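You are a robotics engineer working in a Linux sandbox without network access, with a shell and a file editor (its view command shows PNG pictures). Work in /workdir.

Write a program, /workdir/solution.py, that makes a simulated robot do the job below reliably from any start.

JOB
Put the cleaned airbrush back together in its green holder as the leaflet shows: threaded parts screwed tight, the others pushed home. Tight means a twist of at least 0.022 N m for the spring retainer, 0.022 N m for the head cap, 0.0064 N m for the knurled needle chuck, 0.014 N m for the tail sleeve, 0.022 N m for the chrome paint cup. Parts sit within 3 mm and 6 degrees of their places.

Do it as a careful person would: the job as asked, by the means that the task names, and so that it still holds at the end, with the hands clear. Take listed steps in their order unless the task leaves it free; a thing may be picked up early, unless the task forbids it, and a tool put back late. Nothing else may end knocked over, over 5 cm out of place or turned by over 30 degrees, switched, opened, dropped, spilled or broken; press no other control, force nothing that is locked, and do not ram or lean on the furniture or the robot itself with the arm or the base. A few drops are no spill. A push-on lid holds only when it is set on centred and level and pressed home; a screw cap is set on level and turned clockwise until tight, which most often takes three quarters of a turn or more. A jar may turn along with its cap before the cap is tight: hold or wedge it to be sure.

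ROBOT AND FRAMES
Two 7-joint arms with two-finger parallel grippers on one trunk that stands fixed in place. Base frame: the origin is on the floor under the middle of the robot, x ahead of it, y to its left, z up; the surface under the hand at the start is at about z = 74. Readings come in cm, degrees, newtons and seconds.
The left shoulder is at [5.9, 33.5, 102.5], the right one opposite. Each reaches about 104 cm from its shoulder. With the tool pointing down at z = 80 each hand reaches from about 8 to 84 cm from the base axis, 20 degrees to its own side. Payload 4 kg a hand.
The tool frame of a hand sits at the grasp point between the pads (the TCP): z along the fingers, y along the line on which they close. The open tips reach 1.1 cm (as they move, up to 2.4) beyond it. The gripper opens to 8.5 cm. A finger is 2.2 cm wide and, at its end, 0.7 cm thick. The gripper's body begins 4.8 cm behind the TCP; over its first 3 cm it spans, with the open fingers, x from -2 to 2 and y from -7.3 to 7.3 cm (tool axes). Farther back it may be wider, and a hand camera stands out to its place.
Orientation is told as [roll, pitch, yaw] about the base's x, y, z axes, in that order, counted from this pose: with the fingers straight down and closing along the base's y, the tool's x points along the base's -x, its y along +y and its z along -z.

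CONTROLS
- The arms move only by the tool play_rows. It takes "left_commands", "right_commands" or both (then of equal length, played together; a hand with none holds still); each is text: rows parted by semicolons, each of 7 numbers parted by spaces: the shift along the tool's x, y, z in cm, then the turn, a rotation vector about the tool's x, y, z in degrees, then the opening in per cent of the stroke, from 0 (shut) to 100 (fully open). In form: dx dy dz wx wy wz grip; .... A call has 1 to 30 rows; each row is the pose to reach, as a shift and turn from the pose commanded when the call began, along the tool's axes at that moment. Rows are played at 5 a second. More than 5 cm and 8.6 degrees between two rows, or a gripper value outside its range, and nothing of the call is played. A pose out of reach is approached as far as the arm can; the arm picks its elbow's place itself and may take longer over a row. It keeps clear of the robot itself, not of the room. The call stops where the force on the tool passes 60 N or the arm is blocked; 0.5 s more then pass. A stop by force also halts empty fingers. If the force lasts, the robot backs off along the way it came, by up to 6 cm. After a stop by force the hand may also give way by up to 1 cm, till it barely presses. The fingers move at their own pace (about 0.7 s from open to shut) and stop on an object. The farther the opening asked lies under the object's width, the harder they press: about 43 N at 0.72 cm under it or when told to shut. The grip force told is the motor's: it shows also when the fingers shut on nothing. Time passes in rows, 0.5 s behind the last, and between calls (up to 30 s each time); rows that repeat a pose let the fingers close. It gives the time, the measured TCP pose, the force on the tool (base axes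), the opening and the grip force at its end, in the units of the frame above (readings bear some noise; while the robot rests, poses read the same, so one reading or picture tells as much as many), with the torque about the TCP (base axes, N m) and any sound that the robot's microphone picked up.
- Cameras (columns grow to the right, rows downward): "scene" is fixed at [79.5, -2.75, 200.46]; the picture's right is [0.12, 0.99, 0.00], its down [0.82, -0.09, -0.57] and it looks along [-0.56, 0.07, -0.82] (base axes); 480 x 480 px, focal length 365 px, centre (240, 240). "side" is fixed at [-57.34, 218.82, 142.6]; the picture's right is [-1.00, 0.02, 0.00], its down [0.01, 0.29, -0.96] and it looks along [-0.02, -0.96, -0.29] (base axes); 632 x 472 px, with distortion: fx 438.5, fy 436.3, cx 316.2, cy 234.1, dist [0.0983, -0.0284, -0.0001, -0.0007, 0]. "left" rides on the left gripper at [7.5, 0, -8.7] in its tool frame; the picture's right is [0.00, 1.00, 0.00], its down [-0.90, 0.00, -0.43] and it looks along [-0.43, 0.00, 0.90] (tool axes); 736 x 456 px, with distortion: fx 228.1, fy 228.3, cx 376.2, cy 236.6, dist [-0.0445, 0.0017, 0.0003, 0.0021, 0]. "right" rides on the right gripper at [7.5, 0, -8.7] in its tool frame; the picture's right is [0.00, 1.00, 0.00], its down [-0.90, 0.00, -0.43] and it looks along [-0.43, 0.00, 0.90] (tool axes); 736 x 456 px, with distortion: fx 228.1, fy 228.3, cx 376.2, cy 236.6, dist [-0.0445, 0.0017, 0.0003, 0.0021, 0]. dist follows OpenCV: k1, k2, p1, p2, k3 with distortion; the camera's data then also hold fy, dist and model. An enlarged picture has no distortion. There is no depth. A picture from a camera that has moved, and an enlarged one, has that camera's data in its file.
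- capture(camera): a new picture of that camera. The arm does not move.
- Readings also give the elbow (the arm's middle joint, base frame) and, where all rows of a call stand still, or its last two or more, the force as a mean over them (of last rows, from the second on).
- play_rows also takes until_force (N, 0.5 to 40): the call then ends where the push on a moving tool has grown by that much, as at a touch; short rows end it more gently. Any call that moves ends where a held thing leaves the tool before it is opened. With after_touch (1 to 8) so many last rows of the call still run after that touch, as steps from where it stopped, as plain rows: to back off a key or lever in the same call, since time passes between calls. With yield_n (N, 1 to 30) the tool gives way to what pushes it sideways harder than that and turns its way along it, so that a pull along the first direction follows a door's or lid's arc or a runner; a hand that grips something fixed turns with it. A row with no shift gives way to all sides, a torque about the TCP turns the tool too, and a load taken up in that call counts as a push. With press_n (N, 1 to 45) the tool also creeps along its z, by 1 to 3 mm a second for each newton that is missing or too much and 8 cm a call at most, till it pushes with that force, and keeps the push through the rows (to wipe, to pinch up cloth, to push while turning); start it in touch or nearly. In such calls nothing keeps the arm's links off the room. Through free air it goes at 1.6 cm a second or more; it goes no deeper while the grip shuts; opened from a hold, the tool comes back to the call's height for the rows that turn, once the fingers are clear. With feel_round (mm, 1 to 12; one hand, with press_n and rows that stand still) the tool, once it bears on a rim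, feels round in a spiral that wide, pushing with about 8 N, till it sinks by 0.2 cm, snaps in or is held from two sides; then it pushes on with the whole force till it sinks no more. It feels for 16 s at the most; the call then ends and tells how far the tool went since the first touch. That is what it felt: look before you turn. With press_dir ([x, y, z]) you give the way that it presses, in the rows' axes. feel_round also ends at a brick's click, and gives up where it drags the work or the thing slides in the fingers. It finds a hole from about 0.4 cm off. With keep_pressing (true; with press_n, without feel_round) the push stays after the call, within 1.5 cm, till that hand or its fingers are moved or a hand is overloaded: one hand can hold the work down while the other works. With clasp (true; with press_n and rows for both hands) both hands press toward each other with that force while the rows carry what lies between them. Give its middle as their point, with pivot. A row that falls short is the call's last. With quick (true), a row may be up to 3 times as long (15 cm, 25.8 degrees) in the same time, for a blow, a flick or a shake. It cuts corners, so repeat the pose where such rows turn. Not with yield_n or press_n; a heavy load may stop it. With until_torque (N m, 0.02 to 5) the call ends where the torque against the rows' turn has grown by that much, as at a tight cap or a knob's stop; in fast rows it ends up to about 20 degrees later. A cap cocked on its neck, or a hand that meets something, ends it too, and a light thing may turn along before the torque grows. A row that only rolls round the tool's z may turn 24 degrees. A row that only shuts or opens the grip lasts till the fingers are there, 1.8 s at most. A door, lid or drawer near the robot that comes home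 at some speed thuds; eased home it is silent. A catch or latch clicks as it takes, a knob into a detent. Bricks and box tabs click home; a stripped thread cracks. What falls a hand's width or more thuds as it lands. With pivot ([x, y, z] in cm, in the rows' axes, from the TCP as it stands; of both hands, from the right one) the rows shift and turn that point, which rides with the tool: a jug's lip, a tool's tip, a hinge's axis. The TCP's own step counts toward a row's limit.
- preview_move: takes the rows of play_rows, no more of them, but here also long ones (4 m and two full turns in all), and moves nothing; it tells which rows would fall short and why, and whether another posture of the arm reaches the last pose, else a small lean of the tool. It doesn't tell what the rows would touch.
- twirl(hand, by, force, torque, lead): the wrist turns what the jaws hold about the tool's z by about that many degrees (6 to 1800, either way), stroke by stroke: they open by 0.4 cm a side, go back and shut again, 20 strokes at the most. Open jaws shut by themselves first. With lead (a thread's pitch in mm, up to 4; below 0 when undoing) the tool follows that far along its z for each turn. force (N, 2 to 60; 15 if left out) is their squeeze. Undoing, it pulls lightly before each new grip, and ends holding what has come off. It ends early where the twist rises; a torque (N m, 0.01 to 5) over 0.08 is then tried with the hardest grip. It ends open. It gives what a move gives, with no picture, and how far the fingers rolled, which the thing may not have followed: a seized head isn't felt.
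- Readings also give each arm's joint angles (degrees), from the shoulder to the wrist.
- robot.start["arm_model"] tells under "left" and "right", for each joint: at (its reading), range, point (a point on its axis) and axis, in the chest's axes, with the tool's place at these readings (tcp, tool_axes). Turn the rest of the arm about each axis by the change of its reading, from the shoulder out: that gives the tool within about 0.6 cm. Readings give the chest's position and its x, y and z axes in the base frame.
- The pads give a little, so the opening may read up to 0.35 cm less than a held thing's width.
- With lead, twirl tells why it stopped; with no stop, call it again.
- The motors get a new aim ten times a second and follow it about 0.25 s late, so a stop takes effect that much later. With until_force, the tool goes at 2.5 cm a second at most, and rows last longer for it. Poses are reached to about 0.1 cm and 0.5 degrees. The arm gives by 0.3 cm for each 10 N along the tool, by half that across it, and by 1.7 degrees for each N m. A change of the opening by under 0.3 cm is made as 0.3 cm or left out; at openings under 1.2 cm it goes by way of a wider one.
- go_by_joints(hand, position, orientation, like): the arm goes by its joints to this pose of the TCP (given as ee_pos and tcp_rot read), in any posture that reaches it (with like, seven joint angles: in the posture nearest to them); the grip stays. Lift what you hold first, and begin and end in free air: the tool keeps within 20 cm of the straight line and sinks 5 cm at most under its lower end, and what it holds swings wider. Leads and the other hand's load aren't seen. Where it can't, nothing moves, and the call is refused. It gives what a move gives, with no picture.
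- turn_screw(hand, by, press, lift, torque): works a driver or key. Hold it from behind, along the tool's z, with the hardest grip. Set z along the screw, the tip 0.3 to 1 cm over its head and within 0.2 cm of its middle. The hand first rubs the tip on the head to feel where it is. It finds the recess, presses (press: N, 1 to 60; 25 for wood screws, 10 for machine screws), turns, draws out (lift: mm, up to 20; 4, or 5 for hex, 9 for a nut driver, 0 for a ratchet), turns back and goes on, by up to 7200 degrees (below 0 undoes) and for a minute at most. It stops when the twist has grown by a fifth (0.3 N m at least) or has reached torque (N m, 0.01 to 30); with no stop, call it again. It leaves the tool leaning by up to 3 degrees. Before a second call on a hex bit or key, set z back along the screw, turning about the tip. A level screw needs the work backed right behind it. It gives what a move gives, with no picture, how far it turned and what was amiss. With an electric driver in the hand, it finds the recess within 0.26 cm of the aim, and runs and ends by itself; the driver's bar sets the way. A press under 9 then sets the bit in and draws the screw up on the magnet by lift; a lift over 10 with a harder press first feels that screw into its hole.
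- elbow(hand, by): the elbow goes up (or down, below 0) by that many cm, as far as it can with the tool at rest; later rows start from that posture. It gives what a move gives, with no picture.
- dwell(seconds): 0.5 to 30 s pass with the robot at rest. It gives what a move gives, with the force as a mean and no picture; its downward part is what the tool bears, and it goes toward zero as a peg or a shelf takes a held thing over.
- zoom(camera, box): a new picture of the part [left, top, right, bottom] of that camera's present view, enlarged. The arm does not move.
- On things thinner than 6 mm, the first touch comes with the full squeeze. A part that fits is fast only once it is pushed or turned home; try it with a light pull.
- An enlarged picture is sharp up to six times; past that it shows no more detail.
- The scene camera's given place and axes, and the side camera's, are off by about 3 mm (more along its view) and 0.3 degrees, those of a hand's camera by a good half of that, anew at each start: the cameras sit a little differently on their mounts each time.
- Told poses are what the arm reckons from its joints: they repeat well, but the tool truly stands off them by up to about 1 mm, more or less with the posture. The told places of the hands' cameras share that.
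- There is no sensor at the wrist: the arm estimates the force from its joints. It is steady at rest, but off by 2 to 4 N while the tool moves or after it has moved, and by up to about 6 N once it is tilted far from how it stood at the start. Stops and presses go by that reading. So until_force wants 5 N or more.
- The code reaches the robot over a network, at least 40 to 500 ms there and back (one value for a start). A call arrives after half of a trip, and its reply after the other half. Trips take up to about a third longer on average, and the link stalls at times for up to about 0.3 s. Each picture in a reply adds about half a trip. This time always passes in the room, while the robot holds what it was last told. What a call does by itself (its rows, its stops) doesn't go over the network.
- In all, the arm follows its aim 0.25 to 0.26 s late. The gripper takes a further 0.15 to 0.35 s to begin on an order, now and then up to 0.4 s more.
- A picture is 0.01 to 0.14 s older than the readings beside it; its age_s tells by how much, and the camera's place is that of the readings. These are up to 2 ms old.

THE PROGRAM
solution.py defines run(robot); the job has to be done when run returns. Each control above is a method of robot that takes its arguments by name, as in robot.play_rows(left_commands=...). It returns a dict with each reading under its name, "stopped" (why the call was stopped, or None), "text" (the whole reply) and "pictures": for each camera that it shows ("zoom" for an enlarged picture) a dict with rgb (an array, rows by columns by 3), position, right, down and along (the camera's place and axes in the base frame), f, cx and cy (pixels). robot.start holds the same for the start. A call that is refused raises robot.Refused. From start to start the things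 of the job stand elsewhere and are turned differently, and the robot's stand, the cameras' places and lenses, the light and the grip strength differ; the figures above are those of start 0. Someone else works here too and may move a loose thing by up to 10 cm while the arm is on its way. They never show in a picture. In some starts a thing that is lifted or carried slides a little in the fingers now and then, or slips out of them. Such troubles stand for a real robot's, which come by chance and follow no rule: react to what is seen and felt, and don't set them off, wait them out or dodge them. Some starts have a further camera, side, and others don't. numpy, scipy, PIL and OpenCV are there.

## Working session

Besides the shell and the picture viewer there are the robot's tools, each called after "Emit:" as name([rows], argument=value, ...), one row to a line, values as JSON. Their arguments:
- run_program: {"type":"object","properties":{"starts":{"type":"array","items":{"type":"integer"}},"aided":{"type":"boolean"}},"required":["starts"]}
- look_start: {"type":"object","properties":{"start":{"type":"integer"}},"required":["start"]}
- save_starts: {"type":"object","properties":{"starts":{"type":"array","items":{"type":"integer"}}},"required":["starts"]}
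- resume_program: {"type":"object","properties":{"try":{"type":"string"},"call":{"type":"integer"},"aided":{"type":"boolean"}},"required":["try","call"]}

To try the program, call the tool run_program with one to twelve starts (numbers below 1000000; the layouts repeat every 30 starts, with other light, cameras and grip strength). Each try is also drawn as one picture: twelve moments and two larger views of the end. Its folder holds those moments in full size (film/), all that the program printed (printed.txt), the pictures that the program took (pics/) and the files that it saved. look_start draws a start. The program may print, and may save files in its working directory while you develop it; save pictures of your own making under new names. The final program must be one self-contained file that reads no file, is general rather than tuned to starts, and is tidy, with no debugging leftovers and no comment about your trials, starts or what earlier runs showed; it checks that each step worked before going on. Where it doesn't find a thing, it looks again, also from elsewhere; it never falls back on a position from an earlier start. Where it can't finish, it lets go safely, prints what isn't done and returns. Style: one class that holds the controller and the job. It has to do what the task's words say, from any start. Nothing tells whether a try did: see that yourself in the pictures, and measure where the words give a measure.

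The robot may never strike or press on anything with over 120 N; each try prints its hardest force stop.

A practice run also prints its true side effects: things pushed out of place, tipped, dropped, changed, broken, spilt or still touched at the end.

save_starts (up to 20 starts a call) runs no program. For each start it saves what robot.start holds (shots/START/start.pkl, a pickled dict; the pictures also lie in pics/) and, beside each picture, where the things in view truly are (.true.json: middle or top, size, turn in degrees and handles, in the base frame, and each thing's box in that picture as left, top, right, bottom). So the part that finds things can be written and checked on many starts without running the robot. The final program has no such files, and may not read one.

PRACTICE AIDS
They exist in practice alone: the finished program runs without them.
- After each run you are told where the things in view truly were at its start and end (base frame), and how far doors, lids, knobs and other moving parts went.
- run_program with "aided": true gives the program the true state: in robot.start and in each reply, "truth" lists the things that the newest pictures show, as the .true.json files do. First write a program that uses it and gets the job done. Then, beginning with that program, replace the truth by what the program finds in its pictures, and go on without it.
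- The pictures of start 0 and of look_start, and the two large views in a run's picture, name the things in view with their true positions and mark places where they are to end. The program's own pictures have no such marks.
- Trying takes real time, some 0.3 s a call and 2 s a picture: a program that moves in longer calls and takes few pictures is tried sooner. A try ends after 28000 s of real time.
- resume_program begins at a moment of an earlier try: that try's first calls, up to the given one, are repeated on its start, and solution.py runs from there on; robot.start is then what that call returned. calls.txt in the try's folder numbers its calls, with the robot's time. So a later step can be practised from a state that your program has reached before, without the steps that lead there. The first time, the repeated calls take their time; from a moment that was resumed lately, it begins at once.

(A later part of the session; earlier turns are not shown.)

```bash
cd /workdir; cat src/00_head.py src/05_shapes.py src/07_things.py
```

```text
"""Puts the airbrush back together in its holder, in the order of the leaflet.

Lengths are in cm, angles in degrees and forces in N; places are in the base
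frame unless a name or comment says otherwise.
"""
import warnings

import cv2
import numpy as np
from scipy import ndimage, optimize, spatial
from scipy.spatial.transform import Rotation

X, Y, Z = np.eye(3)
HANDS = ("left", "right")
OTHER = {"left": "right", "right": "left"}
SIDE = {"left": 1, "right": -1}
TOOL_DOWN = np.diag([-1.0, 1.0, -1.0])
STROKE = 8.5
ATTEMPTS = 9
ELBOW_ROOM = 56
MAST_AT = -4
CAMERA_AT = np.array([7.5, 0.0, -8.7])
CAMERA_AXES = np.array([[0.0, 1.0, 0.0], [-0.9026, 0.0, -0.4305], [-0.4305, 0.0, 0.9026]]).T

TABLE_TOP = 74.0
BOARD_TOP = 74.9
CLEAR_HEIGHT = 93.0
UPRIGHT = np.eye(3)


class Trouble(Exception):
    """A step did not work out."""


class Missed(Trouble):
    """The fingers have shut on nothing."""


def unit(v):
    v = np.asarray(v, float)
    return v / np.linalg.norm(v)


def turn(axis, degrees):
    return Rotation.from_rotvec(unit(axis) * degrees, degrees=True).as_matrix()


def frame(z, x):
    """The axes whose z is the one given and whose x lies nearest to the one given."""
    z = unit(z)
    x = unit(np.asarray(x, float) - z * np.dot(x, z))
    return np.stack([x, np.cross(z, x), z], axis=1)


def angle_between(a, b):
    return float(np.degrees(np.arccos(np.clip(unit(a) @ unit(b), -1, 1))))


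def heading(way):
    return float(np.degrees(np.arctan2(way[1], way[0])) % 360)


def across(way, length=1.0):
    """Two ways square to this one."""
    return frame(way, X if abs(unit(way)[0]) < 0.9 else Y).T[:2] * length


def spun(rotation):
    return Rotation.from_rotvec(rotation, degrees=True).as_matrix()


def lattice(ways, counts):
    """Even steps along each of the ways, that many to either side."""
    spans = [np.linspace(-1, 1, 2 * int(count) + 1) for count in counts]
    return np.stack(np.meshgrid(*spans), axis=-1).reshape(-1, len(ways)) @ ways if spans else np.zeros((1, 3))


def joined(outer, inner):
    """A pose (a place and axes) given within another one, in the wider frame."""
    return outer[0] + outer[1] @ inner[0], outer[1] @ inner[1]


def undone(pose):
    return -pose[1].T @ pose[0], pose[1].T


def within(outer, pose):
    """A pose as it stands within another one."""
    return joined(undone(outer), pose)


def tip_reach(width):
    """How far the finger tips stand beyond the TCP at this opening."""
    return np.sqrt(5.7 ** 2 - (width / 2 - 0.535) ** 2) - 3.28


# ------------------------------------------------------------------------ shapes
# A model is a list of pieces in a thing's own axes. A turned piece is given by
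# its section, as (height, radius) corners; a block by its middle and its size.

def turned(section, at=(0, 0, 0), along=Z, drawn=True):
    section = np.array(section, float)
    low = section[:, 0].min()
    solid = np.zeros((round(np.ptp(section[:, 0]) * 100) + 3, round(section[:, 1].max() * 100) + 3), np.uint8)
    cv2.fillPoly(solid, [np.round((section - [low, 0])[:, ::-1] * 100 + [0, 1]).astype(np.int32)], 1)
    solid = cv2.erode(solid, np.ones((3, 3), np.uint8), borderType=cv2.BORDER_REPLICATE)
    axes = frame(along, X if abs(along[0]) < 0.9 else Y)
    return dict(section=section, solid=solid, low=low, at=np.array(at, float), axes=axes, drawn=drawn)


def block(at, size, drawn=True):
    return dict(half=np.array(size) / 2, at=np.array(at, float), axes=UPRIGHT, drawn=drawn)


def placed(model, at, axes=UPRIGHT, drawn=True):
    """The model as it stands in a wider frame."""
    return [dict(piece, at=at + axes @ piece["at"], axes=axes @ piece["axes"], drawn=piece["drawn"] and drawn)
            for piece in model]


def inside(piece, points):
    local = (points - piece["at"]) @ piece["axes"]
    if "half" in piece:
        return np.all(np.abs(local) < piece["half"] - 0.015, axis=-1)
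    rows, columns = piece["solid"].shape
    row = np.clip(np.round((local[..., 2] - piece["low"]) * 100 + 1), 0, rows - 1).astype(int)
    column = np.minimum(np.round(np.hypot(local[..., 0], local[..., 1]) * 100), columns - 1).astype(int)
    return piece["solid"][row, column] > 0


def dotted(start, end, spacing):
    count = int(round(np.linalg.norm(end - start) / spacing))
    shares = (np.arange(count)[:, None] + 0.5) / max(count, 1)
    return start + (end - start) * shares, np.tile(end - start, (count, 1))


def piece_edges(piece, eye, spacing):
    """Points on the rims and outlines of a piece, and the ways they run."""
    lines, axes = [], piece["axes"]
    if "half" in piece:
        for k in range(3):
            for signs in ((1, 1, 1), (1, 1, -1), (1, -1, 1), (1, -1, -1)):
                end = piece["half"] * np.roll(signs, k)
                lines.append(dotted(end * np.roll((-1, 1, 1), k), end, spacing))
    else:
        axes = frame(axes[:, 2], eye - piece["at"] + 1e-4)
        aside, _, above = (eye - piece["at"]) @ axes
        section = piece["section"]
        for (h0, r0), (h1, r1) in zip(section, section[1:]):
            cosine = (r0 + (r1 - r0) / (h1 - h0) * (above - h0)) / aside if h1 > h0 else 1
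            for sine in np.sqrt(max(0, 1 - cosine ** 2)) * np.array([-1, 1]) if abs(cosine) < 0.97 else []:
                lines.append(dotted(np.array([r0 * cosine, r0 * sine, h0]), np.array([r1 * cosine, r1 * sine, h1]), spacing))
        for before, (h, r), after in zip(section, section[1:], [*section[2:], section[1]]):
            if r > 0 and angle_between(np.array([h, r]) - before, after - [h, r]) > 42:
                t = np.linspace(0, 2 * np.pi, max(8, int(2 * np.pi * r / spacing)), endpoint=False)
                lines.append((np.c_[r * np.cos(t), r * np.sin(t), np.full_like(t, h)], np.c_[-np.sin(t), np.cos(t), 0 * t]))
    points, ways = (np.concatenate(column) for column in zip(*lines))
    return piece["at"] + points @ axes.T, ways @ axes.T / np.linalg.norm(ways, axis=1, keepdims=True)


def visible_edges(model, eye, spacing):
    edges = [piece_edges(piece, eye, spacing) for piece in model if piece["drawn"]]
    points, ways = (np.concatenate(column) for column in zip(*edges))
    sight = (eye - points) / np.linalg.norm(eye - points, axis=1, keepdims=True)
    probes = points[:, None] + sight[:, None] * np.geomspace(0.04, 12, 44)[:, None]
    seen = ~np.any([inside(piece, probes).any(axis=1) for piece in model], axis=0)
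    return points[seen], ways[seen]


def skin(model, spacing=0.3):
    """Points spread over the outside of a model."""
    eyes = [20 * unit(way) for way in ((1, 0, 0.1), (0, 1, 0.1), (0.1, 0, 1))]
    return np.concatenate([piece_edges(piece, piece["at"] + eye, spacing)[0] for piece in model for eye in eyes])

# ------------------------------------------------------------------------ things
# A part's origin is the middle of its leading end, and its z runs back from there.

SECTIONS = {
    "trigger": [(0, 0), (0, 0.2), (0.75, 0.2), (0.75, 0.36), (1.6, 0.36), (1.6, 0.6), (2.0, 0.6), (2.0, 0)],
    "tube": [(0, 0), (0, 0.44), (0.5, 0.44), (0.5, 0.23), (4.4, 0.23), (4.4, 0.15), (3.4, 0.15), (3.4, 0)],
    "spring": [(0, 0.28), (0, 0.41), (1.4, 0.41), (1.4, 0.28), (0, 0.28)],
    "retainer": [(0, 0.28), (0, 0.41), (0.64, 0.41), (0.64, 0.61), (1.25, 0.61), (1.25, 0.39), (1.66, 0.39), (1.66, 0.28), (0, 0.28)],
    "nozzle": [(0, 0), (0, 0.17), (0.08, 0.225), (0.55, 0.225), (0.55, 0.37), (0.85, 0.37), (0.85, 0.3), (1.8, 0.085), (1.8, 0)],
    "cap": [(0, 0.48), (0, 0.66), (0.95, 0.66), (1.85, 0.46), (2.3, 0.46), (2.3, 0.35), (1.3, 0.35), (0, 0.48)],
    "needle": [(0, 0), (0, 0.02), (1.2, 0.07), (11.9, 0.07), (11.9, 0)],
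    "chuck": [(0, 0.26), (0, 0.44), (0.7, 0.44), (1.2, 0.33), (1.2, 0.11), (0.7, 0.11), (0.7, 0.26), (0, 0.26)],
    "tail": [(0, 0.48), (0, 0.66), (2.0, 0.66), (5.35, 0.41), (5.7, 0.2), (5.7, 0), (3, 0), (3, 0.48), (0, 0.48)],
    "cup": [(0, 0.36), (0, 0.54), (0.7, 0.54), (1.88, 1.31), (3.4, 1.31), (3.4, 1.21), (1.88, 1.21), (0.7, 0.36), (0, 0.36)],
    "lid": [(0, 0), (0, 1.15), (0.55, 1.15), (0.55, 1.4), (0.8, 1.4), (0.95, 0.6), (1.8, 0.6), (1.8, 0)],
}
PARTS = {name: [turned(section)] for name, section in SECTIONS.items()}
COIL_PITCH = 0.29

# On the board: where a part stands (from the board's middle and top), and its stand's radii and height.
STANDS = {
    "trigger": ((-9.5, -11.5, 1.2), 0.5, 0.25, 1.8),
    "tube": ((-2.5, -11.5, 0), 0.88, 0.48, 1.2),
    "spring": ((4.5, -11.5, 1.4), 0.46, 0.2, 1.4),
    "retainer": ((-9.5, -18.5, 1.15), 0.7, 0.5, 1.72),
    "chuck": ((-2.5, -18.5, 1.6), 0.44, 0.2, 1.6),
    "tail": ((4.5, -18.5, 0), 0, 0, 0),
    "needle": ((-2.5, -25.4, 0), 0.5, 0.11, 4.5),
    "nozzle": ((-6.0, 11.5, 1.45), 0.41, 0.25, 2.0),
    "cap": ((2.0, 11.5, 1.2), 0.65, 0.3, 1.2),
}

# On the barrel, in the leaflet's order: where a part ends up, the way it stands out, and how far it goes in.
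SEATS = {
    "trigger": (0.25 * Z, Z, 0.65),
    "tube": (-0.4 * Y, -Y, 2.6),
    "spring": (-2.35 * Y, -Y, 2.45),
    "retainer": (-2.38 * Y, -Y, 2.42),
    "nozzle": (4.05 * Y, Y, 0.55),
    "cap": (4.0 * Y, Y, 1.85),
    "needle": (5.6 * Y, -Y, 10.4),
    "chuck": (-4.15 * Y, -Y, 2.15),
    "tail": (-3.55 * Y, -Y, 2.75),
    "cup": (2.15 * Y + 0.8 * Z, Z, 0.5),
    "lid": (2.15 * Y + 3.65 * Z, Z, 0.55),
}

# The rearmost place of the airbrush that is stout enough to show well.
TUBE_END = np.array([0.0, -4.8, 0.0])

# The twist that the threaded parts get (N m): well over what counts as tight.
TWISTS = {"retainer": 0.04, "cap": 0.04, "chuck": 0.014, "tail": 0.028, "cup": 0.04}

# How near to its leading end the finger tips come on a part held from behind, and how far
# from that end the pads reach on a part held by its front.
GRIPS = {
    "trigger": (1.1, 1.0), "tube": (3.2, 2.9), "spring": (0.8, 0.6), "retainer": (0.72, 0.58),
    "nozzle": (0.45, 0.35), "cap": (0.48, 0.4), "needle": (10.9, 5.0), "chuck": (0.25, 0.3),
    "tail": (0.7, 0.65), "cup": (1.9, 0.65), "lid": (0.95, 0.9),
}
FIRST_NEEDLE_GRIP = 6.8

# How short of its seat the nozzle bears on the rim if it misses the bore, and where it is held for a hard push: behind its collar.
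NOZZLE_RIM, LAST_NOZZLE_GRIP = 0.72, 0.92

# How far from upright a loose part may come to rest.
RESTING_TILTS = dict.fromkeys(SECTIONS, (0, 90, 180)) | dict(
    trigger=(76, 180), tube=(0, 93), nozzle=(0, 76, 104), needle=(90,), tail=(0, 92), cup=(0, 69, 94, 180), lid=(0, 18, 40, 65, 90, 128, 155, 180))


def length_of(name):
    return max(height for height, _ in SECTIONS[name])


def girth(name, low, high):
    """A part's greatest width between two heights."""
    solid = PARTS[name][0]["solid"][max(0, int(low * 100)):int(high * 100)]
    return (np.flatnonzero(solid.any(axis=0)).max() + 1) / 50


def ring(outer, inner, height, at=(0, 0, 0)):
    return turned([(0, inner), (0, outer), (height, outer), (height, inner), (0, inner)], at)


def stand_of(name):
    """A part's stand, in the part's axes."""
    place, outer, inner, height = STANDS[name]
    return [ring(outer, inner, height, (0, 0, -place[2]))] if height else []


# The barrel's origin is where its stem meets its axis; y points to its front and z up.
BARREL = [
    turned([(-3.0, 0.54), (-3.0, 0.65), (3.0, 0.65), (4.0, 0.58), (4.0, 0.435), (4.52, 0.435), (4.6, 0.39), (4.6, 0.305),
            (4.0, 0.305), (4.0, 0), (-1, 0), (-1, 0.54), (-3.0, 0.54)], along=Y),
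    turned([(0.4, 0), (0.4, 0.5), (2.4, 0.5), (2.6, 0.42), (3.4, 0.42), (3.4, 0)], along=-Z),
    turned([(0.4, 0), (0.4, 0.42), (0.9, 0.42), (0.9, 0.25), (0.4, 0.25)]),
    turned([(0.4, 0), (0.4, 0.42), (0.8, 0.42), (0.8, 0.33), (1.3, 0.33), (1.3, 0.2), (0.4, 0.2)], at=(0, 2.15, 0)),
]

# The holder's origin is under its socket, on what it stands on; its axes are those of the barrel in it.
FOOT_SIZE = np.array([7.5, 10.9, 1.46])
HOLDER = [
    block(FOOT_SIZE * Z / 2, FOOT_SIZE),
    turned([(1.6, 0.73), (1.6, 1.0), (5.56, 1.0), (5.56, 0.73), (1.6, 0.73)]),
    *(block((0, y, 3.96), (1.0, 0.56, 4.72)) for y in (-1.93, 2.82)),
    *(block((0, y, 6.42), (2.08, 0.56, 0.2)) for y in (-1.93, 2.82)),
    *(block((x, y, 6.9), (0.3, 0.56, 0.76)) for y in (-1.93, 2.82) for x in (-0.89, 0.89)),
]
BARREL_HEIGHT = 7.15

MODELS = dict(PARTS, barrel=BARREL, holder=HOLDER)

# The least agreement of a model with the pictures that counts as seeing the thing.
CLEAR = dict.fromkeys(PARTS, 0.42) | dict(barrel=0.36, holder=0.42)

# Lost things are looked for in this order, each kind at its own size.
SEARCH_ORDER = [(["holder"], 11), (["barrel"], 4), (["cup", "lid", "tail", "tube"], 3.5), (["needle"], 4),
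                (["trigger", "spring", "retainer", "nozzle", "cap", "chuck"], 1.2)]

# The board's origin is the middle of its top; x points away from the robot and y along it.
MAT_MIDDLE, MAT_SIZE = np.array([-1.93, -3.35, 0]), np.array([21.8, 52.7, 0.002])
BOARD_SIZE = np.array([28.0, 72.0])
LABEL_MIDDLE, LABEL_SIZE = np.array([-12.7, 29.8]), np.array([2.6, 11.0])
FIXTURES = [ring(1.0, 0.58, 0.3, (-6, 19, 0)), ring(1.5, 1.22, 1.06, (2, 19, 0)),
            *(piece for name in STANDS for piece in placed(stand_of(name), np.array(STANDS[name][0])))]

# Places on the board: where the barrel goes into the holder, and where level hands reach both its ends.
# There the holder stands a little askew, which keeps the right wrist off the stands.
LOADING_PLACES, WORK_PLACE, WORK_SKEW = [(7.0, 0.0), (-8.5, 0.0)], (-11.7, 9.0), -4.0
PARKING = [(5, 27), (0, 31), (9, 32), (10, 24), (6, -31), (11, -25)]
SPARE_PLACES = [(2, 0), (8, 3), (8, -4), (-4, 0)]
LEAFLET_FOOT, LEAFLET_LEAN = 15.5, 0.6


def pad_faces(width):
    """The sides of the finger pads that face the hand's camera, in the tool's axes."""
    return [block((1.1, side * (width / 2 + 0.415), tip_reach(width) - 2.045), (0.002, 0.51, 3.41)) for side in (-1, 1)]


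def fingers(width):
    """The fingers, as far as they hide other things, in the tool's axes."""
    tip = tip_reach(width)
    return [block((0, side * (width / 2 + y), tip - z), size, drawn=False) for side in (-1, 1)
            for y, z, size in ((0.34, 2.45, (2.3, 0.8, 4.9)), (1.0, 4.0, (2.0, 1.0, 6.0)), (2.0, 6.0, (3.2, 2.5, 4.0)))]


# The hand behind its fingers: the knuckles, the body with the camera, and the wrist.
HAND_BODY = [block((0, 0, -6.4), (4.0, 14.0, 3.2)), block((2.05, 0, -10.0), (14.9, 7.5, 5.0)), block((0, 0, -20), (8.0, 8.0, 16.0))]
BODY_CORNERS = np.concatenate([piece["at"] + lattice(np.diag(piece["half"]), (1, 1, 1)) for piece in HAND_BODY])
```

```bash
cd /workdir; cat src/10_motion.py; cat src/50_holder.py src/70_job.py
```

```text
class AirbrushJob:
    """The two arms, their cameras and the steps of the job."""

    def __init__(self, robot):
        self.robot = robot
        self.now = robot.start
        self.aim = {h: self.pose(h) for h in HANDS}
        self.opening = {h: min(STROKE, self.width(h)) for h in HANDS}
        self.mount = {h: np.zeros(6) for h in HANDS}
        self.lens = {h: robot.start["pictures"][h] for h in HANDS}
        self.arm = {h: self.arm_sizes(h) for h in HANDS}
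        self.snapped = False
        self.board = None
        self.table_edge = None
        self.loose = {}
        self.last_seen = {}
        self.refuted = []
        self.holding = {h: None for h in HANDS}
        self.steadying = None
        self.barrel = None
        self.watch_error = np.zeros(3)
        self.short = {}
        self.done = []

    # ------------------------------------------------------------------ readings

    def call(self, control, **arguments):
        reply = getattr(self.robot, control)(**arguments)
        if "left_ee_pos" in reply:
            if self.steadying:
                place = self.steadying + "_ee_pos"
                self.barrel = self.barrel[0] + reply[place] - self.now[place], self.barrel[1]
            self.now = reply
        self.last_seen.update({name: pose[0] for name, pose in self.loose.items()})
        self.last_seen.update({self.held(hand): self.pose(hand)[0] for hand in HANDS if self.held(hand)})
        self.snapped |= any(line.startswith("heard") and ("snap" in line or "click" in line) for line in reply["text"].splitlines())
        return reply

    def pose(self, hand):
        rotation = Rotation.from_euler("xyz", self.now[hand + "_tcp_rot"], degrees=True)
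        return np.array(self.now[hand + "_ee_pos"], float), rotation.as_matrix() @ TOOL_DOWN

    def width(self, hand):
        return self.now[hand + "_width"]

    def force(self, hand):
        return np.array(self.now.get(hand + "_mean force", self.now[hand + "_wrist_force"]), float)

    def held(self, hand):
        return self.holding[hand] and self.holding[hand][0]

    def hand_with(self, name):
        return next((hand for hand in HANDS if self.held(hand) == name), None)

    def held_pose(self, hand):
        return joined(self.pose(hand), self.holding[hand][1])

    def check_hold(self, hand):
        name = self.held(hand)
        if name == "holder" and self.barrel and 1.0 < self.width(hand) < 1.5:
            self.holding[hand] = "barrel", joined(self.holding[hand][1], (BARREL_HEIGHT * Z, UPRIGHT)), self.width(hand)
            self.barrel = None
            raise Trouble("the holder has left the fingers, which caught the barrel")
        if name and (self.width(hand) < 0.5 * self.holding[hand][2] or f"{hand} hand): the held thing left" in self.now["text"]):
            self.holding[hand] = None
            self.loose.pop(name, None)
            raise Trouble(f"the {name} has left the fingers")

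    # ------------------------------------------------------------------ postures

    def arm_sizes(self, hand):
        model = self.robot.start["arm_model"][hand]
        points = np.array(model["point"]) + self.robot.start["chest position"]
        tcp = np.array(model["tcp"]) + self.robot.start["chest position"]
        lengths = np.linalg.norm([points[3] - points[1], points[5] - points[3], tcp - points[5]], axis=1)
        tool = self.link_axes(hand, model["at"])[-1].T @ np.array(model["tool_axes"]).T
        return dict(shoulder=points[1], lengths=lengths, range=np.array(model["range"]), tool=np.round(tool))

    @staticmethod
    def link_axes(hand, joints):
        """The axes of the upper arm, the forearm and the hand."""
        q = np.array(joints, float) * [-SIDE[hand], 1, SIDE[hand], 1, SIDE[hand], 1, SIDE[hand]]
        upper = Rotation.from_euler("ZYZ", q[:3], degrees=True).as_matrix()
        fore = upper @ turn(Y, q[3])
        return upper, fore, fore @ Rotation.from_euler("ZYZ", q[4:], degrees=True).as_matrix()

    def arm_points(self, hand, joints):
        """Elbow, wrist and TCP, and the tool's axes."""
        arm, links = self.arm[hand], self.link_axes(hand, joints)
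        steps = [axes[:, 2] * length for axes, length in zip(links, arm["lengths"])]
        return arm["shoulder"] + np.cumsum(steps, axis=0), links[-1] @ arm["tool"]

    def postures(self, hand, place, axes):
        """Joint angles that reach a pose with the elbow high and the wrist bent back, each with a cost.

        With the wrist bent back, a level hand has its camera on top in the middle of the last joint's range.
        """
        arm, side = self.arm[hand], SIDE[hand]
        upper, fore, tool = arm["lengths"]
        line = place - axes[:, 2] * tool - arm["shoulder"]
        span = np.linalg.norm(line)
        cosine = (span ** 2 - upper ** 2 - fore ** 2) / (2 * upper * fore)
        if abs(cosine) > 0.97:
            return []
        along = (span ** 2 + upper ** 2 - fore ** 2) / (2 * span)
        high = frame(line, Z)[:, 0] * np.sqrt(upper ** 2 - along ** 2)
        middle = self.board[0][1] if self.board else 0
        found = []
        for swivel in range(-60, 61, 5):
            elbow = unit(line) * along + turn(line, swivel) @ high
            x, y, z = arm["shoulder"] + elbow
            to_mast = np.hypot(x - MAST_AT, max(0, side * y))
            if z < 100 or side * (y - middle) > ELBOW_ROOM or to_mast < 13:
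                continue
            first = frame(elbow, line - elbow)
            second = first @ turn(Y, np.degrees(np.arccos(cosine)))
            wrist = self.zyz(second.T @ axes @ arm["tool"].T) * [1, -1, 1] + [180, 0, 180]
            q = np.r_[self.zyz(first), np.degrees(np.arccos(cosine)), wrist]
            q = (q * [-side, 1, side, 1, side, 1, side] + 180) % 360 - 180
            margin = np.minimum(q - arm["range"][:, 0], arm["range"][:, 1] - q)
            if margin.min() > 1 and q[4] > 0:
                cost = (swivel / 40) ** 2 + np.sum(np.maximum(0, 1 - margin / 35) ** 2) * 4 + max(0, 1 + q[5] / 25) * 2
                found.append((cost + max(0, 20 - to_mast) / 3, q))
        return found

    @staticmethod
    def zyz(m):
        return np.degrees([np.arctan2(m[1, 2], m[0, 2]), np.arccos(np.clip(m[2, 2], -1, 1)), np.arctan2(m[2, 1], -m[2, 0])])

    def joints(self, hand):
        return np.array(self.now[hand + "_joint angles"], float)

    def best_posture(self, hand, place, axes, roll=0):
        """The cheapest posture, with room to roll the tool that far either way."""
        options = [(cost + np.abs(q - self.joints(hand)).max() / 300, tuple(q))
                   for cost, q in self.postures(hand, place, axes) if abs(q[6]) + roll < 172]
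        return min(options) if options else (np.inf, None)

    # -------------------------------------------------------------------- moving

    def tuck_elbow(self, hand):
        """Raises the elbow of an empty hand where it has walked out too far."""
        if self.board and not self.held(hand) and self.steadying != hand and self.joints(hand)[5] > -72:
            if SIDE[hand] * (self.now[hand + "_elbow"][1] - self.board[0][1]) > ELBOW_ROOM - 1:
                self.call("elbow", hand=hand, by=10)

    def play(self, hand, poses, opening=None, **options):
        """Plays poses given in the base frame. Tells whether a touch or twist ended them."""
        if opening is not None:
            self.opening[hand] = float(np.clip(opening, 0, STROKE))
        for first in range(0, len(poses), 30):
            self.tuck_elbow(hand)
            (place, axes), batch = self.aim[hand], poses[first:first + 30]
            rows = [[*(axes.T @ (p - place)), *Rotation.from_matrix(axes.T @ r).as_rotvec(degrees=True),
                     self.opening[hand] / STROKE * 100] for p, r in batch]
            text = ";".join(" ".join(f"{value:.4f}" for value in row) for row in rows)
            reply = self.call("play_rows", **{hand + "_commands": text}, **options)
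            short = f"{hand} hand out of reach" in reply["text"]
            if short or reply["stopped"] or "press_n" in options:
                self.aim[hand] = self.pose(hand)
            else:
                self.aim[hand] = batch[-1]
            self.check_hold(hand)
            if short:
                raise Trouble(f"the {hand} hand can't reach its aim")
            if reply["stopped"]:
                if "as was asked" not in reply["stopped"] and "feel_round" not in options:
                    raise Trouble(reply["stopped"])
                return True
        return False

    def move(self, hand, place=None, axes=None, opening=None, step=3.0, swing=8.0, rest=0, **options):
        """A straight move with at most step and swing a row, then rows at rest. Faster turns would walk the elbow outward."""
        start, start_axes = self.aim[hand]
        place = start if place is None else np.array(place, float)
        axes = start_axes if axes is None else axes
        rotation = Rotation.from_matrix(start_axes.T @ axes).as_rotvec(degrees=True)
        count = int(np.ceil(max(np.linalg.norm(place - start) / step, np.linalg.norm(rotation) / swing, 1e-6)))
        shares = list(np.arange(1, count + 1) / count) + [1.0] * rest
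        poses = [(start + (place - start) * s, start_axes @ Rotation.from_rotvec(rotation * s, degrees=True).as_matrix())
                 for s in shares]
        return self.play(hand, poses, opening, **options)

    def settle(self, hand, place, axes=None, within=0.05, step=1.0):
        """Goes to a pose in free air and trims the aim till the readings agree with it."""
        place = np.array(place, float)
        axes = self.aim[hand][1] if axes is None else axes
        self.move(hand, place, axes, step=step, rest=2)
        for _ in range(5):
            at, at_axes = self.pose(hand)
            slant = Rotation.from_matrix(axes @ at_axes.T)
            if np.linalg.norm(place - at) <= within and np.degrees(slant.magnitude()) < 0.35:
                break
            aim, aim_axes = self.aim[hand]
            self.move(hand, aim + 0.7 * (place - at), Rotation.from_rotvec(slant.as_rotvec() * 0.7).as_matrix() @ aim_axes, rest=2)

    def hop(self, hand, posture, pose=None):
        """One move by the joints into a posture. Tells whether the robot found a way."""
        points, axes = self.arm_points(hand, posture)
        place, axes = pose or (points[2], axes)
        with warnings.catch_warnings():
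            warnings.simplefilter("ignore")
            angles = Rotation.from_matrix(axes @ TOOL_DOWN).as_euler("xyz", degrees=True)
        try:
            reply = self.call("go_by_joints", hand=hand, position=place.tolist(), orientation=angles.tolist(),
                              like=[float(q) for q in posture])
        except self.robot.Refused:
            return False
        self.aim[hand] = self.pose(hand) if reply["stopped"] else (place, axes)
        self.check_hold(hand)
        if reply["stopped"]:
            raise Trouble(reply["stopped"])
        return True

    def travel(self, hand, place, axes, roll=0, splits=2):
        """Goes through free air by the joints, by way of the middle where the tool would sag or stray."""
        place = np.array(place, float)
        posture = self.best_posture(hand, place, axes, roll)[1]
        if posture is None:
            raise Trouble(f"no posture of the {hand} arm reaches {np.round(place)}")
        (start, start_axes), here = self.pose(hand), self.joints(hand)
        shares = np.linspace(0, 1, 9)[:, None]
        path = np.array([self.arm_points(hand, q)[0][2] for q in here + (posture - here) * shares])
        stray = path - start - (place - start) * shares
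        halfway = (start + place) / 2, self.arm_points(hand, (here + posture) / 2)[1]
        splits *= self.best_posture(hand, *halfway)[1] is not None
        if not splits or (np.linalg.norm(stray, axis=1).max() < 12 and stray[:, 2].min() > -3):
            if self.hop(hand, posture, (place, axes)):
                return
        if splits:
            self.travel(hand, *halfway, splits=splits - 1)
            self.travel(hand, place, axes, roll, splits - 1)
        else:
            self.move(hand, place, axes)

    def bend_wrists_back(self):
        """Parts the hands, straightens each wrist high above the table and bends it the other way."""
        places = {hand: np.array([36.0, 26.0 * SIDE[hand], 104.0]) for hand in HANDS}
        backs = {hand: np.array(self.best_posture(hand, places[hand], TOOL_DOWN)[1]) for hand in HANDS}
        ahead = {}
        for hand in sorted(HANDS, key=lambda hand: -SIDE[hand] * self.pose(hand)[0][1]):
            if self.joints(hand)[5] > 0:
                ahead[hand] = backs[hand] * [1, 1, 1, 1, 1, -1, 1] - [0, 0, 0, 0, 180, 0, 180]
                ahead[hand][6] = np.clip((ahead[hand][6] + 180) % 360 - 180, -165, 165)
                self.hop(hand, ahead[hand])
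        for hand in HANDS:
            if hand in ahead:
                self.hop(hand, np.r_[ahead[hand][:5], 25, ahead[hand][6]])
                self.hop(hand, np.r_[backs[hand][:5], -25, backs[hand][6]])
            if not self.hop(hand, backs[hand], (places[hand], TOOL_DOWN)):
                raise Trouble(f"the {hand} wrist can't be bent back")

    def clear_height(self, hand, axes):
        """The TCP's height for travelling: the higher, the more the tool points down."""
        return CLEAR_HEIGHT - axes[2, 2] * (7 if self.held(hand) == "needle" else 1)

    def in_reach(self, hand, place, axes):
        """This place, or one a little further out where the arm can't fold far enough."""
        options = [place + ahead * X for ahead in range(8)]
        return next((option for option in options if self.best_posture(hand, option - 0.5 * X, axes)[1]), place)

    def over(self, hand, place, axes):
        return self.in_reach(hand, np.r_[place[:2], max(place[2], self.clear_height(hand, axes))], axes)

    def drawn_back(self, hand, place, axes):
        """This place, drawn back till a level hand and its load clear the camera of the hand that steadies the barrel."""
        if self.steadying != OTHER[hand] or axes[2, 2] < -0.5:
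            return place
        ahead = max(2.5, self.holding[hand][1][0][2] if self.held(hand) else 0)
        return place - axes[:, 2] * max(0, 11.5 + ahead - (self.pose(self.steadying)[0] - place) @ axes[:, 2])

    def rise(self, hand):
        place, axes = self.aim[hand]
        if place[2] < self.clear_height(hand, axes) - 0.5:
            clear = self.drawn_back(hand, place, axes)
            if clear is not place:
                self.move(hand, clear, step=1.5)
            self.move(hand, self.over(hand, clear, axes), step=2.0)

    def reach(self, hand, place, axes, roll=0):
        """Goes up, over everything, and down to a pose."""
        self.rise(hand)
        above = self.over(hand, place, axes)
        self.travel(hand, above, axes, roll)
        if np.any(above != place):
            self.move(hand, place, axes, step=2.0)

    def shift(self, hand, by, **options):
        return self.move(hand, self.aim[hand][0] + by, **options)

    def set_opening(self, hand, opening):
        self.move(hand, opening=opening)

    # ------------------------------------------------------------------- cameras

    def mounted(self, hand, place, axes, mount=None):
        """A hand camera's told place and axes, corrected for how it sits on its mount."""
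        mount = self.mount[hand] if mount is None else mount
        return place + axes @ mount[:3], axes @ Rotation.from_rotvec(mount[3:], degrees=True).as_matrix()

    def as_view(self, hand, picture):
        told = np.array(picture["position"], float), frame(picture["along"], picture["right"])
        place, axes = self.mounted(hand, *told)
        hiding = [piece for h in HANDS for piece in placed(fingers(self.width(h)), *self.pose(h))]
        return dict(rgb=picture["rgb"], place=place, axes=axes, told=told, dist=picture.get("dist"),
                    hand=hand, hiding=hiding, tools={h: self.pose(h) for h in HANDS}, edges={},
                    focal=np.array([picture["f"], picture.get("fy", picture["f"])]),
                    centre=np.array([picture["cx"], picture["cy"]]))

    @staticmethod
    def project(view, points):
        local = (np.asarray(points, float) - view["place"]) @ view["axes"]
        flat = local[..., :2] / np.maximum(local[..., 2:], 1e-3)
        if view["dist"] is not None:
            k1, k2, p1, p2, k3 = view["dist"]
            x, y = flat[..., 0], flat[..., 1]
            r2 = x * x + y * y
            radial = 1 + r2 * (k1 + r2 * (k2 + r2 * k3))
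            flat = np.stack([x * radial + 2 * p1 * x * y + p2 * (r2 + 2 * x * x),
                             y * radial + p1 * (r2 + 2 * y * y) + 2 * p2 * x * y], axis=-1)
        return flat * view["focal"] + view["centre"]

    def look(self, hand, point=None, times=6.0):
        """A picture of a hand's camera: the whole, or enlarged around a point."""
        if point is None:
            return self.as_view(hand, self.call("capture", camera=hand)["pictures"][hand])
        place, axes = self.pose(hand)
        lens = dict(self.lens[hand], position=place + axes @ CAMERA_AT,
                    right=axes @ CAMERA_AXES[:, 0], along=axes @ CAMERA_AXES[:, 2])
        size = np.array(lens["rgb"].shape[1::-1])
        half = size / times / 2
        middle = np.clip(self.project(self.as_view(hand, lens), point), half, size - half)
        box = [int(round(value)) for value in (*(middle - half), *(middle + half))]
        return self.as_view(hand, self.call("zoom", camera=hand, box=box)["pictures"]["zoom"])

    # ------------------------------------------------------ the holder and barrel

    def clear_the_way(self):
        """Sets the cup and its lid aside if they lie where the holder or the hands have to go."""
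        for name in ("cup", "lid"):
            if name not in self.loose:
                continue
            at, axes = self.loose[name]
            u, v, _ = self.board_place(at + axes[:, 2] * length_of(name) / 2)
            to_stands = min(np.hypot(u - place[0], v - place[1]) for place, *_ in STANDS.values())
            if u < -3.0 or abs(v) < 10 or to_stands < 4.5:
                self.put_elsewhere(name, PARKING)

    def move_holder(self, spot, front):
        """Carries the holder by its socket to a spot of the board, till it stands there with its front that way."""
        def degrees(axes):
            return (heading(front) - heading(axes[:, 1]) + 180) % 360 - 180

        def grips():
            at, axes = self.loose["holder"]
            return [(at + axes @ [0, 0.3, 6.2], frame(-Z, sign * axes[:, 1]), 2.0) for sign in (1, -1)]

        at, axes = self.loose["holder"]
        if np.linalg.norm(at - self.on_board(*spot)) > 1.8 or abs(degrees(axes)) > 3:
            self.carry("holder", grips, [spot], degrees)

    def grips_on_barrel(self, leans):
        """Grips on the ends of the lying barrel, with the hand leaning over its top."""
        at, axes = self.loose["barrel"]
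        grips = []
        for lean in np.radians(leans):
            z = -np.cos(lean) * Z - np.sin(lean) * axes[:, 2]
            x = frame(z, -axes[:, 2])[:, 0]
            tip = at + 0.8 * axes[:, 1] + 0.4 * z + x * 1.2 * np.sin(lean)
            grips += [(tip - z * tip_reach(7.6), frame(z, sign * x), 7.6) for sign in (1, -1)]
        return grips

    def loading_place(self, away_from):
        return max(LOADING_PLACES, key=lambda spot: np.linalg.norm(self.on_board(*spot) - away_from))

    def turn_barrel(self):
        """Lays the barrel along the board, away from the holder."""
        def grips():
            at, axes = self.loose["barrel"]
            rear = at - 1.8 * axes[:, 1] + (tip_reach(1.3) - 0.55) * Z
            return [(rear, frame(-Z, sign * axes[:, 1]), 1.3) for sign in (1, -1)] + self.grips_on_barrel([0])

        self.carry("barrel", grips, [self.loading_place(self.loose["holder"][0])], lambda axes: -heading(axes[:, 2]))

    def barrel_seat(self, above=0.0):
        return joined(self.loose["holder"], ((BARREL_HEIGHT + above) * Z, UPRIGHT))

    def take_barrel(self):
        """Turns the holder to suit the nearer hand, which then takes the lying barrel by its ends."""
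        at, axes = self.loose["barrel"]
        hand = "left" if at[1] > 0 else "right"
        loading = LOADING_PLACES[int(np.linalg.norm(at - self.on_board(*LOADING_PLACES[0])) < 9.5)]
        self.move_holder(loading, -X * SIDE[hand] * np.sign(axes[2, 0]))

        def grips():
            return self.grips_on_barrel([40, 35, 30, 25])

        def then(hand, place, axes):
            end = joined(self.barrel_seat(), within(self.loose["barrel"], (place, axes)))
            room = self.room(self.obstacles(hand, "barrel"), *end, 7.6)
            return self.best_posture(hand, *end)[0] + 20 * (1 + end[1][2, 2]) + (np.inf if room < 0.2 else 0)

        grip = self.best_grip([hand], "barrel", grips(), then)[1]
        if not grip:
            self.turn_barrel()
            raise Trouble("the barrel had to be turned first")
        self.step_aside(OTHER[hand], 24)
        self.grasp(hand, "barrel", grip, grips)
        self.lift(hand, 2.0)
        return hand

    def seat_barrel(self):
        """Turns the barrel's stem down and lowers it into the holder's socket."""
        hand = self.hand_with("barrel") or self.take_barrel()

        def tool(above):
            return joined(self.barrel_seat(above), undone(self.holding[hand][1]))

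        def views():
            at = self.barrel_seat()[0]
            return [self.look(hand, at + Z, 2.5), self.look(OTHER[hand], at, 5)]

        self.step_aside(OTHER[hand], 24)
        self.reach(hand, *tool(7))
        self.move(hand, *tool(4), step=0.8, rest=2)
        seen, carried = views(), placed(BARREL, *self.held_pose(hand), False)
        self.locate("holder", self.among(seen, self.barrel_seat()[0], carried))
        holder = placed(HOLDER, *self.loose["holder"])
        seen = [self.agreeing(view, holder, carried) for view in seen]
        self.measure_held(hand, self.among(seen, self.barrel_seat()[0], holder), [0.9 * X, 0.9 * Z], [20 * Y])
        self.settle(hand, *tool(2.2), step=0.5)
        self.shift(hand, -0.2 * Z, step=0.1, rest=1)
        self.shift(hand, -2.3 * Z, step=0.1, until_force=6)
        if self.held_pose(hand)[0][2] > self.barrel_seat(0.6)[0][2]:
            raise Trouble("the barrel doesn't go into the holder")
        self.let_go(hand, 4)
        at, axes = self.barrel_seat()
        seen = [self.agreeing(view, holder, placed(BARREL, at, axes, False)) for view in views()]
        found, found_axes, score = self.fit(self.among(seen, at, holder), BARREL, at, axes, 0.5 * axes.T, 6 * axes.T[:2])
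        if score < 0.7 * CLEAR["barrel"] or found[2] > at[2] + 0.35:
            raise Trouble("the barrel doesn't sit in the holder")
        self.barrel = found, found_axes

    def steady_barrel(self, hand):
        """Holds the barrel from above, with the camera looking at the end where the other hand works."""
        if self.steadying == hand:
            return

        def grips():
            at, axes = self.loose["holder"]
            return [(at + axes @ [0, 0.5, BARREL_HEIGHT + 1.85], frame(-Z, -SIDE[hand] * axes[:, 1]), 1.3)]

        self.squeeze(hand, "barrel", self.close_in(hand, "holder", grips()[0], grips))
        self.steadying = hand
        axes = self.pose(hand)[1]
        self.barrel = self.barrel_seat()[0], frame(Z, np.cross(-SIDE[hand] * axes[:, 0], Z))

    def release_barrel(self, hand):
        if self.steadying == hand:
            self.steadying = None
            self.let_go(hand, 5)

    def watch(self, hand, name):
        """Brings a hand's camera to where it sees an upright seat from the side."""
        self.release_barrel(hand)
        at, axes = self.loose["holder"]
        way = SIDE[hand] * axes[:, 1]
        place, tool = at + axes @ SEATS[name][0] * [1, 1, 0] + 10.5 * way + 10.3 * Z, frame(-way, Z)
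        self.reach(hand, self.in_reach(hand, place + 4 * way, tool), tool)
        self.locate("holder", [self.look(hand, at + 5 * Z, 4)])
        self.barrel = self.barrel_seat()
        self.move(hand, self.in_reach(hand, place, tool), step=2.0, rest=1)

    # ------------------------------------------------------------------- the job

    def get_ready(self):
        self.bend_wrists_back()
        self.find_board()
        self.calibrate_cameras()

    def set_up(self):
        """Finds what is missing, puts the barrel into the holder and brings that to where the hands work."""
        missing = [name for name in MODELS if name not in self.loose and name not in self.short and not self.hand_with(name)
                   and not (name == "barrel" and self.barrel)]
        if missing:
            self.find(*missing)
        self.clear_the_way()
        if not self.barrel:
            self.seat_barrel()
        if "tail" not in self.done and "cup" not in self.short:
            self.move_holder(WORK_PLACE, turn(Z, WORK_SKEW) @ self.board[1][:, 1])

    def back_off(self, hand, keep):
        """Draws a hand back from its work. It keeps what it carries if that is asked and it is still there."""
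        name = self.held(hand)
        self.loose.pop(name, None)
        if name == "holder":
            self.loose[name] = self.held_pose(hand)
        if name in self.short or name == "holder" or (not name and self.opening[hand] == 0):
            self.let_go(hand, 0)
        place, axes = self.aim[hand]
        if place[2] < self.clear_height(hand, axes) - 1:
            self.shift(hand, 5 * (Z if name == "barrel" else -axes[:, 2]), step=0.5)
        self.rise(hand)
        if self.held(hand) and not keep:
            spots = self.free_spots(name, LOADING_PLACES if name == "barrel" else SPARE_PLACES)
            self.step_aside(OTHER[hand])
            self.reach(hand, self.on_board(*(spots + SPARE_PLACES)[0], 19), TOOL_DOWN)
            self.put_down(hand, (spots + SPARE_PLACES)[0])
            del self.loose[name]

    def recover(self, keep):
        for hand in sorted(HANDS, key=lambda hand: hand == self.steadying):
            try:
                self.release_barrel(hand)
                self.back_off(hand, keep)
            except Trouble as trouble:
                print(f"While backing off: {trouble}.")

    def attempt(self, *steps):
        """Takes these steps; after a trouble it backs off and begins them again, every third time with empty hands."""
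        for count in range(1, ATTEMPTS + 1):
            try:
                for step in steps:
                    step()
                return
            except Trouble as trouble:
                print(f"Trouble: {trouble}.")
                self.recover(keep=count % 3 > 0 and count < ATTEMPTS)
        raise Trouble("no attempts are left")

    def work(self):
        try:
            if not self.board:
                self.attempt(self.get_ready)
            for name in SEATS:
                if name not in self.done:
                    self.attempt(self.set_up, lambda: self.fit_part(name))
                    self.done.append(name)
            print("The airbrush is together in its holder.")
        except Trouble:
            left = ["barrel"] * (not self.barrel) + [name for name in SEATS if name not in self.done]
            print(f"Not fitted: {', '.join(left)}.")
        self.recover(keep=False)
```

```bash
cd /workdir; cat dev/e5.py; cat dev/dbg.py; for s in 3 15 8 0 4 6 9; do echo "== $s"; grep -E "TROUBLE|DONE|PART" runs/058_start$s/log.txt | cut -c1-150 | head -20; done
```

```text
ATTEMPTS = 2; LIMIT = 3300
LONG = ['tube', 'spring', 'retainer', 'nozzle']
PLANS = {46.8: (LONG, ''), 44.1: (['tube', 'nozzle', 'cap'], ''), 44.5: (LONG, ''), 44.6: (['nozzle'], 'map'), 43.33: (['tube', 'nozzle'], 'weak'), 45.37: (['tube', 'nozzle'], 'weak'),
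 49.46: (['nozzle', 'cap'], ''), 51.7: (['nozzle', 'cap'], ''), 50.81: (['nozzle'], 'map'), 40.85: (['nozzle'], 'map'), 52.03: (['nozzle'], 'map'), 37.63: (['nozzle'], 'map')}
def off(s, hand, name):
    d = s.held_pose(hand)[0] - s.seat_pose(name)[0]; return d @ s.barrel[1]
shift0 = Dev.shift
def shift(s, hand, by, **k):
    r = shift0(s, hand, by, **k)
    if hasattr(s, 'trail'): s.trail.append('%+.0f%+.0f@%.0f/%.0f' % (*(off(s, hand, 'nozzle')[[0, 2, 1]] * 100), (s.force(hand) - s.free) @ s.barrel[1][:, 1]))
    return r
Dev.shift = shift
def steer(s, hand, name, offset, free):
    s.trail, s.free = [], free
    try: r = AirbrushJob.steer_in(s, hand, name, offset, free)
    finally: t = s.trail; del s.trail
    s.p('STEER', (offset @ s.barrel[1])[[0, 2]], r, ' '.join(t)); return r
Dev.steer_in = steer
def mouth(s, hand, name):
    b = s.barrel[0]; AirbrushJob.sight_mouth(s, hand, name); s.p('MOUTH by', ((s.barrel[0] - b) @ s.barrel[1]).round(3).tolist(), 'at', off(s, hand, name).round(3).tolist())
Dev.sight_mouth = mouth
enter0 = Dev.enter
def enter(s, hand, name):
    if name == 'nozzle' and MODE == 'map' and not hasattr(s, 'mapped'):
        s.mapped = 1
        for x, z in ((0, 0), (.03, 0), (-.03, 0), (0, .03), (0, -.03), (.05, .0), (-.05, 0), (0, .05), (0, -.05)):
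            if time.time() - s.t0 > 2500: break
            free = s.come_near(hand, name, 0.6); s.sight_mouth(hand, name); s.steer_in(hand, name, s.barrel[1] @ [x, 0, z], free)
    return enter0(s, hand, name)
Dev.enter = enter
push0 = Dev.push_home
def push(s, hand, name, free, hardest):
    push0(s, hand, name, free, 9 if name == 'nozzle' and MODE and hardest == 18 else hardest)
Dev.push_home = push
def run(robot):
    global MODE
    j = Dev(robot); j.restore()
    plan, MODE = PLANS[round(robot.start['left_ee_pos'][0], 2)]
    try:
        j.attempt(j.get_ready); j.attempt(j.set_up)
        for name in plan:
            try: j.attempt(j.set_up, lambda: j.fit_part(name)); j.done.append(name)
            except Trouble: j.p('GAVE UP', name); break
    except BaseException as e:
        j.p(repr(e) if isinstance(e, SystemError) else traceback.format_exc()); print(repr(e)[:80])
    print('done', j.done); j.checkpoint('end')

import pickle, sys, types, time, base64, zlib, traceback, os
np.set_printoptions(precision=2, suppress=True, linewidth=200)
L, R = HANDS; LIMIT = 4700
KEY = dict(holder='airbrush holder', barrel='barrel', cup='chrome', lid='cup lid', trigger='trigger', tube='needle tube', spring='return spring', retainer='retainer', nozzle='nozzle', cap='head cap', needle='long needle', chuck='chuck', tail='tail sleeve')
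STATE = ('aim', 'opening', 'mount', 'snapped', 'board', 'table_edge', 'loose', 'refuted', 'last_seen', 'watch_error', 'holding', 'steadying', 'barrel', 'short', 'done')
class Dev(AirbrushJob):
    ncall = 0; nfit = 0; depth = 0; KEEP = True
    def __init__(s, robot):
        if 'arm_model' not in robot.start: robot.start['arm_model'] = ARM_MODEL
        robot.start.setdefault('pictures', {})
        for h in HANDS:
            if h not in robot.start['pictures']:
                robot.start['pictures'][h] = dict(LENS, rgb=np.zeros((456, 736, 3), np.uint8))
        s.truth = {}; s.t0 = time.time(); s.log = open('log.txt', 'w') if hasattr(robot, 'play_rows') else sys.stdout
        super().__init__(robot)
    def p(s, *a): print('  ' * s.depth + '#%d' % s.ncall, *a, file=s.log, flush=True)
    def call(s, control, **kw):
        if time.time() - s.t0 > LIMIT: raise SystemError('time is up')
        try: r = super().call(control, **kw)
        except s.robot.Refused as e: s.p('REFUSED', control, e, kw if control == 'go_by_joints' else ''); raise
        finally: s.ncall += 1
        for t in r.get('truth', []): s.truth[t['name']] = t
        if control not in ('zoom', 'capture'):
            out = [l for l in r['text'].split('\n') if l and not l.startswith(('t:', 'left_', 'right_', 'chest', 'left joints allow', 'right joints allow', 'stops so far', 'hardest press', 'head pan')) and 'as was asked' not in l and l not in ('fingers rolled: 80.0', 'strokes: 1')]
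            if out: s.p('>>', ' | '.join(out)[:300])
        return r
    def say(s, h, tag='', q=False):
        N = s.now; s.p(tag, h[0], N[h + '_ee_pos'], 'F', np.round(s.force(h), 1), 'w', N[h + '_width'], round(N[h + '_finger_force']), *([N[h + '_tcp_rot'], np.round(N[h + '_joint angles'])] if q else []))
    def shot(s, h, P, times=6, name=None):
        v = s.look(h, P, times)
        if name:
            cv2.imwrite(name + '.png', v['rgb'][:, :, ::-1]); pickle.dump((v, dict(s.truth), {k: s.pose(k) for k in HANDS}), open(name + '.pkl', 'wb'))
        return v
    def true(s, name):
        t = [t for k, t in s.truth.items() if KEY[name] in k]
        return t and 'true %s y%.0f t%.0f' % (t[0]['centre'], t[0]['yaw'], t[0]['tilt']) or ''
    def mid(s, name, pose):
        o = skin(MODELS[name]); a, x = pose
        return '%s t%.1f h%.1f' % (a + x @ (o.min(0) + o.max(0)) / 2, angle_between(x[:, 2], Z), heading(x[:, 2] if name in PARTS else x[:, 1]))
    def fit(s, views, model, at, axes, *a, **k):
        t = time.process_time(); r = super().fit(views, model, at, axes, *a, **k); who = sys._getframe(1).f_code.co_name
        if who not in ('recognise', 'overview', 'reconcile') and s.log is not sys.stdout:
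            s.nfit += 1; s.p('fit%d' % s.nfit, who, 's%.2f' % r[2], 'by', r[0] - at, Rotation.from_matrix(r[1] @ axes.T).as_rotvec(degrees=True).round(1), '%.1fs' % (time.process_time() - t))
            if s.KEEP:
                V = [dict(v, edges={}, rgb=cv2.imencode('.jpg', v['rgb'], [1, 97])[1]) for v in views]
                open(f'fit{s.nfit}.pkz', 'wb').write(zlib.compress(pickle.dumps((V, model, at, axes, a, k, r)), 1))
        return r
    def checkpoint(s, tag):
        pickle.dump({k: getattr(s, k) for k in STATE if hasattr(s, k)} | dict(ncall=s.ncall), open(f'state_{s.ncall}.pkl', 'wb')); s.p('== state', tag, 'real %.0f cpu %.0f sim %.0f' % (time.time() - s.t0, time.process_time(), s.now['t']), s.now['left_elbow'], s.now['right_elbow'])
    def restore(s):
        if 'SAVED' in globals(): s.__dict__.update(pickle.loads(zlib.decompress(base64.b64decode(SAVED))))
        return 'SAVED' in globals()
def traced(name, after=None, point=False):
    def f(s, *a, **k):
        if point: s.checkpoint(name)
        s.p(name, *[x for x in a if isinstance(x, (str, int, float))]); s.depth += 1
        try:
            r = getattr(AirbrushJob, name)(s, *a, **k)
            if after: after(s, r, *a)
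            return r
        except Trouble as t:
            if not hasattr(t, 'told'):
                t.told = 1; s.p('TROUBLE', t, [f.name for f in traceback.extract_tb(t.__traceback__) if f.name != 'f'][-4:])
                for h in HANDS: s.say(h, '', 1)
            raise
        finally: s.depth -= 1
    if hasattr(AirbrushJob, name): setattr(Dev, name, f)
traced('recognise', lambda s, R, *a: [s.p('->', r[0], 's%.2f' % r[2], s.mid(r[0], r[1]), s.true(r[0])) for r in sorted(R, key=lambda r: -r[2])[:1]] or s.p('-> none at', a[1], s.true(a[0][0])))
traced('back_on_stand', lambda s, r, *a: s.p('-> s%.2f' % r[2], s.true(r[0])))
traced('locate', lambda s, r, n, *a: s.p('->', s.mid(n, s.loose[n]), s.true(n)))
traced('squeeze', lambda s, r, h, *a: s.say(h, '->', 1))
traced('measure_held', lambda s, r, h, *a: s.p('-> in hand', s.holding[h][1][0], s.holding[h][1][1][:, 2], s.mid(s.held(h), s.held_pose(h)), s.true(s.held(h))))
traced('creep', lambda s, r, h, n, g, l, f: s.p('-> push %.1f short %.2f' % (r, s.held_short(h, n)), s.pose(h)[0], 'dF', (s.force(h) - f).round(1), 'w', s.width(h)))
traced('measure_short', lambda s, r, h, n: s.p('-> short %.2f' % s.short[n], s.mid(n, s.seat_pose(n, s.short[n])), s.true(n), 'barrel', s.barrel[0], s.true('barrel')))
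for n in ('find', 'put_elsewhere', 'move_holder', 'seat_barrel', 'fit_part', 'hand_over', 'line_up', 'enter', 'push_home', 'screw_tight', 'grip_again', 'steady_barrel', 'watch'): traced(n, point=True)
for n in ('take', 'pick_up', 'sight', 'slide_in', 'grasp', 'put_down', 'recover', 'set_up', 'get_ready'): traced(n)
== 3
== 15
    #301 TROUBLE the nozzle doesn't show before its seat ['enter', 'mouth', 'sight_mouth']
    #431 TROUBLE the nozzle doesn't show before its seat ['enter', 'mouth', 'sight_mouth']
== 8
== 0
    #617 TROUBLE the nozzle doesn't go in ['enter']
== 4
== 6
== 9
    #444 TROUBLE the nozzle doesn't show before its seat ['enter', 'mouth', 'sight_mouth']
```

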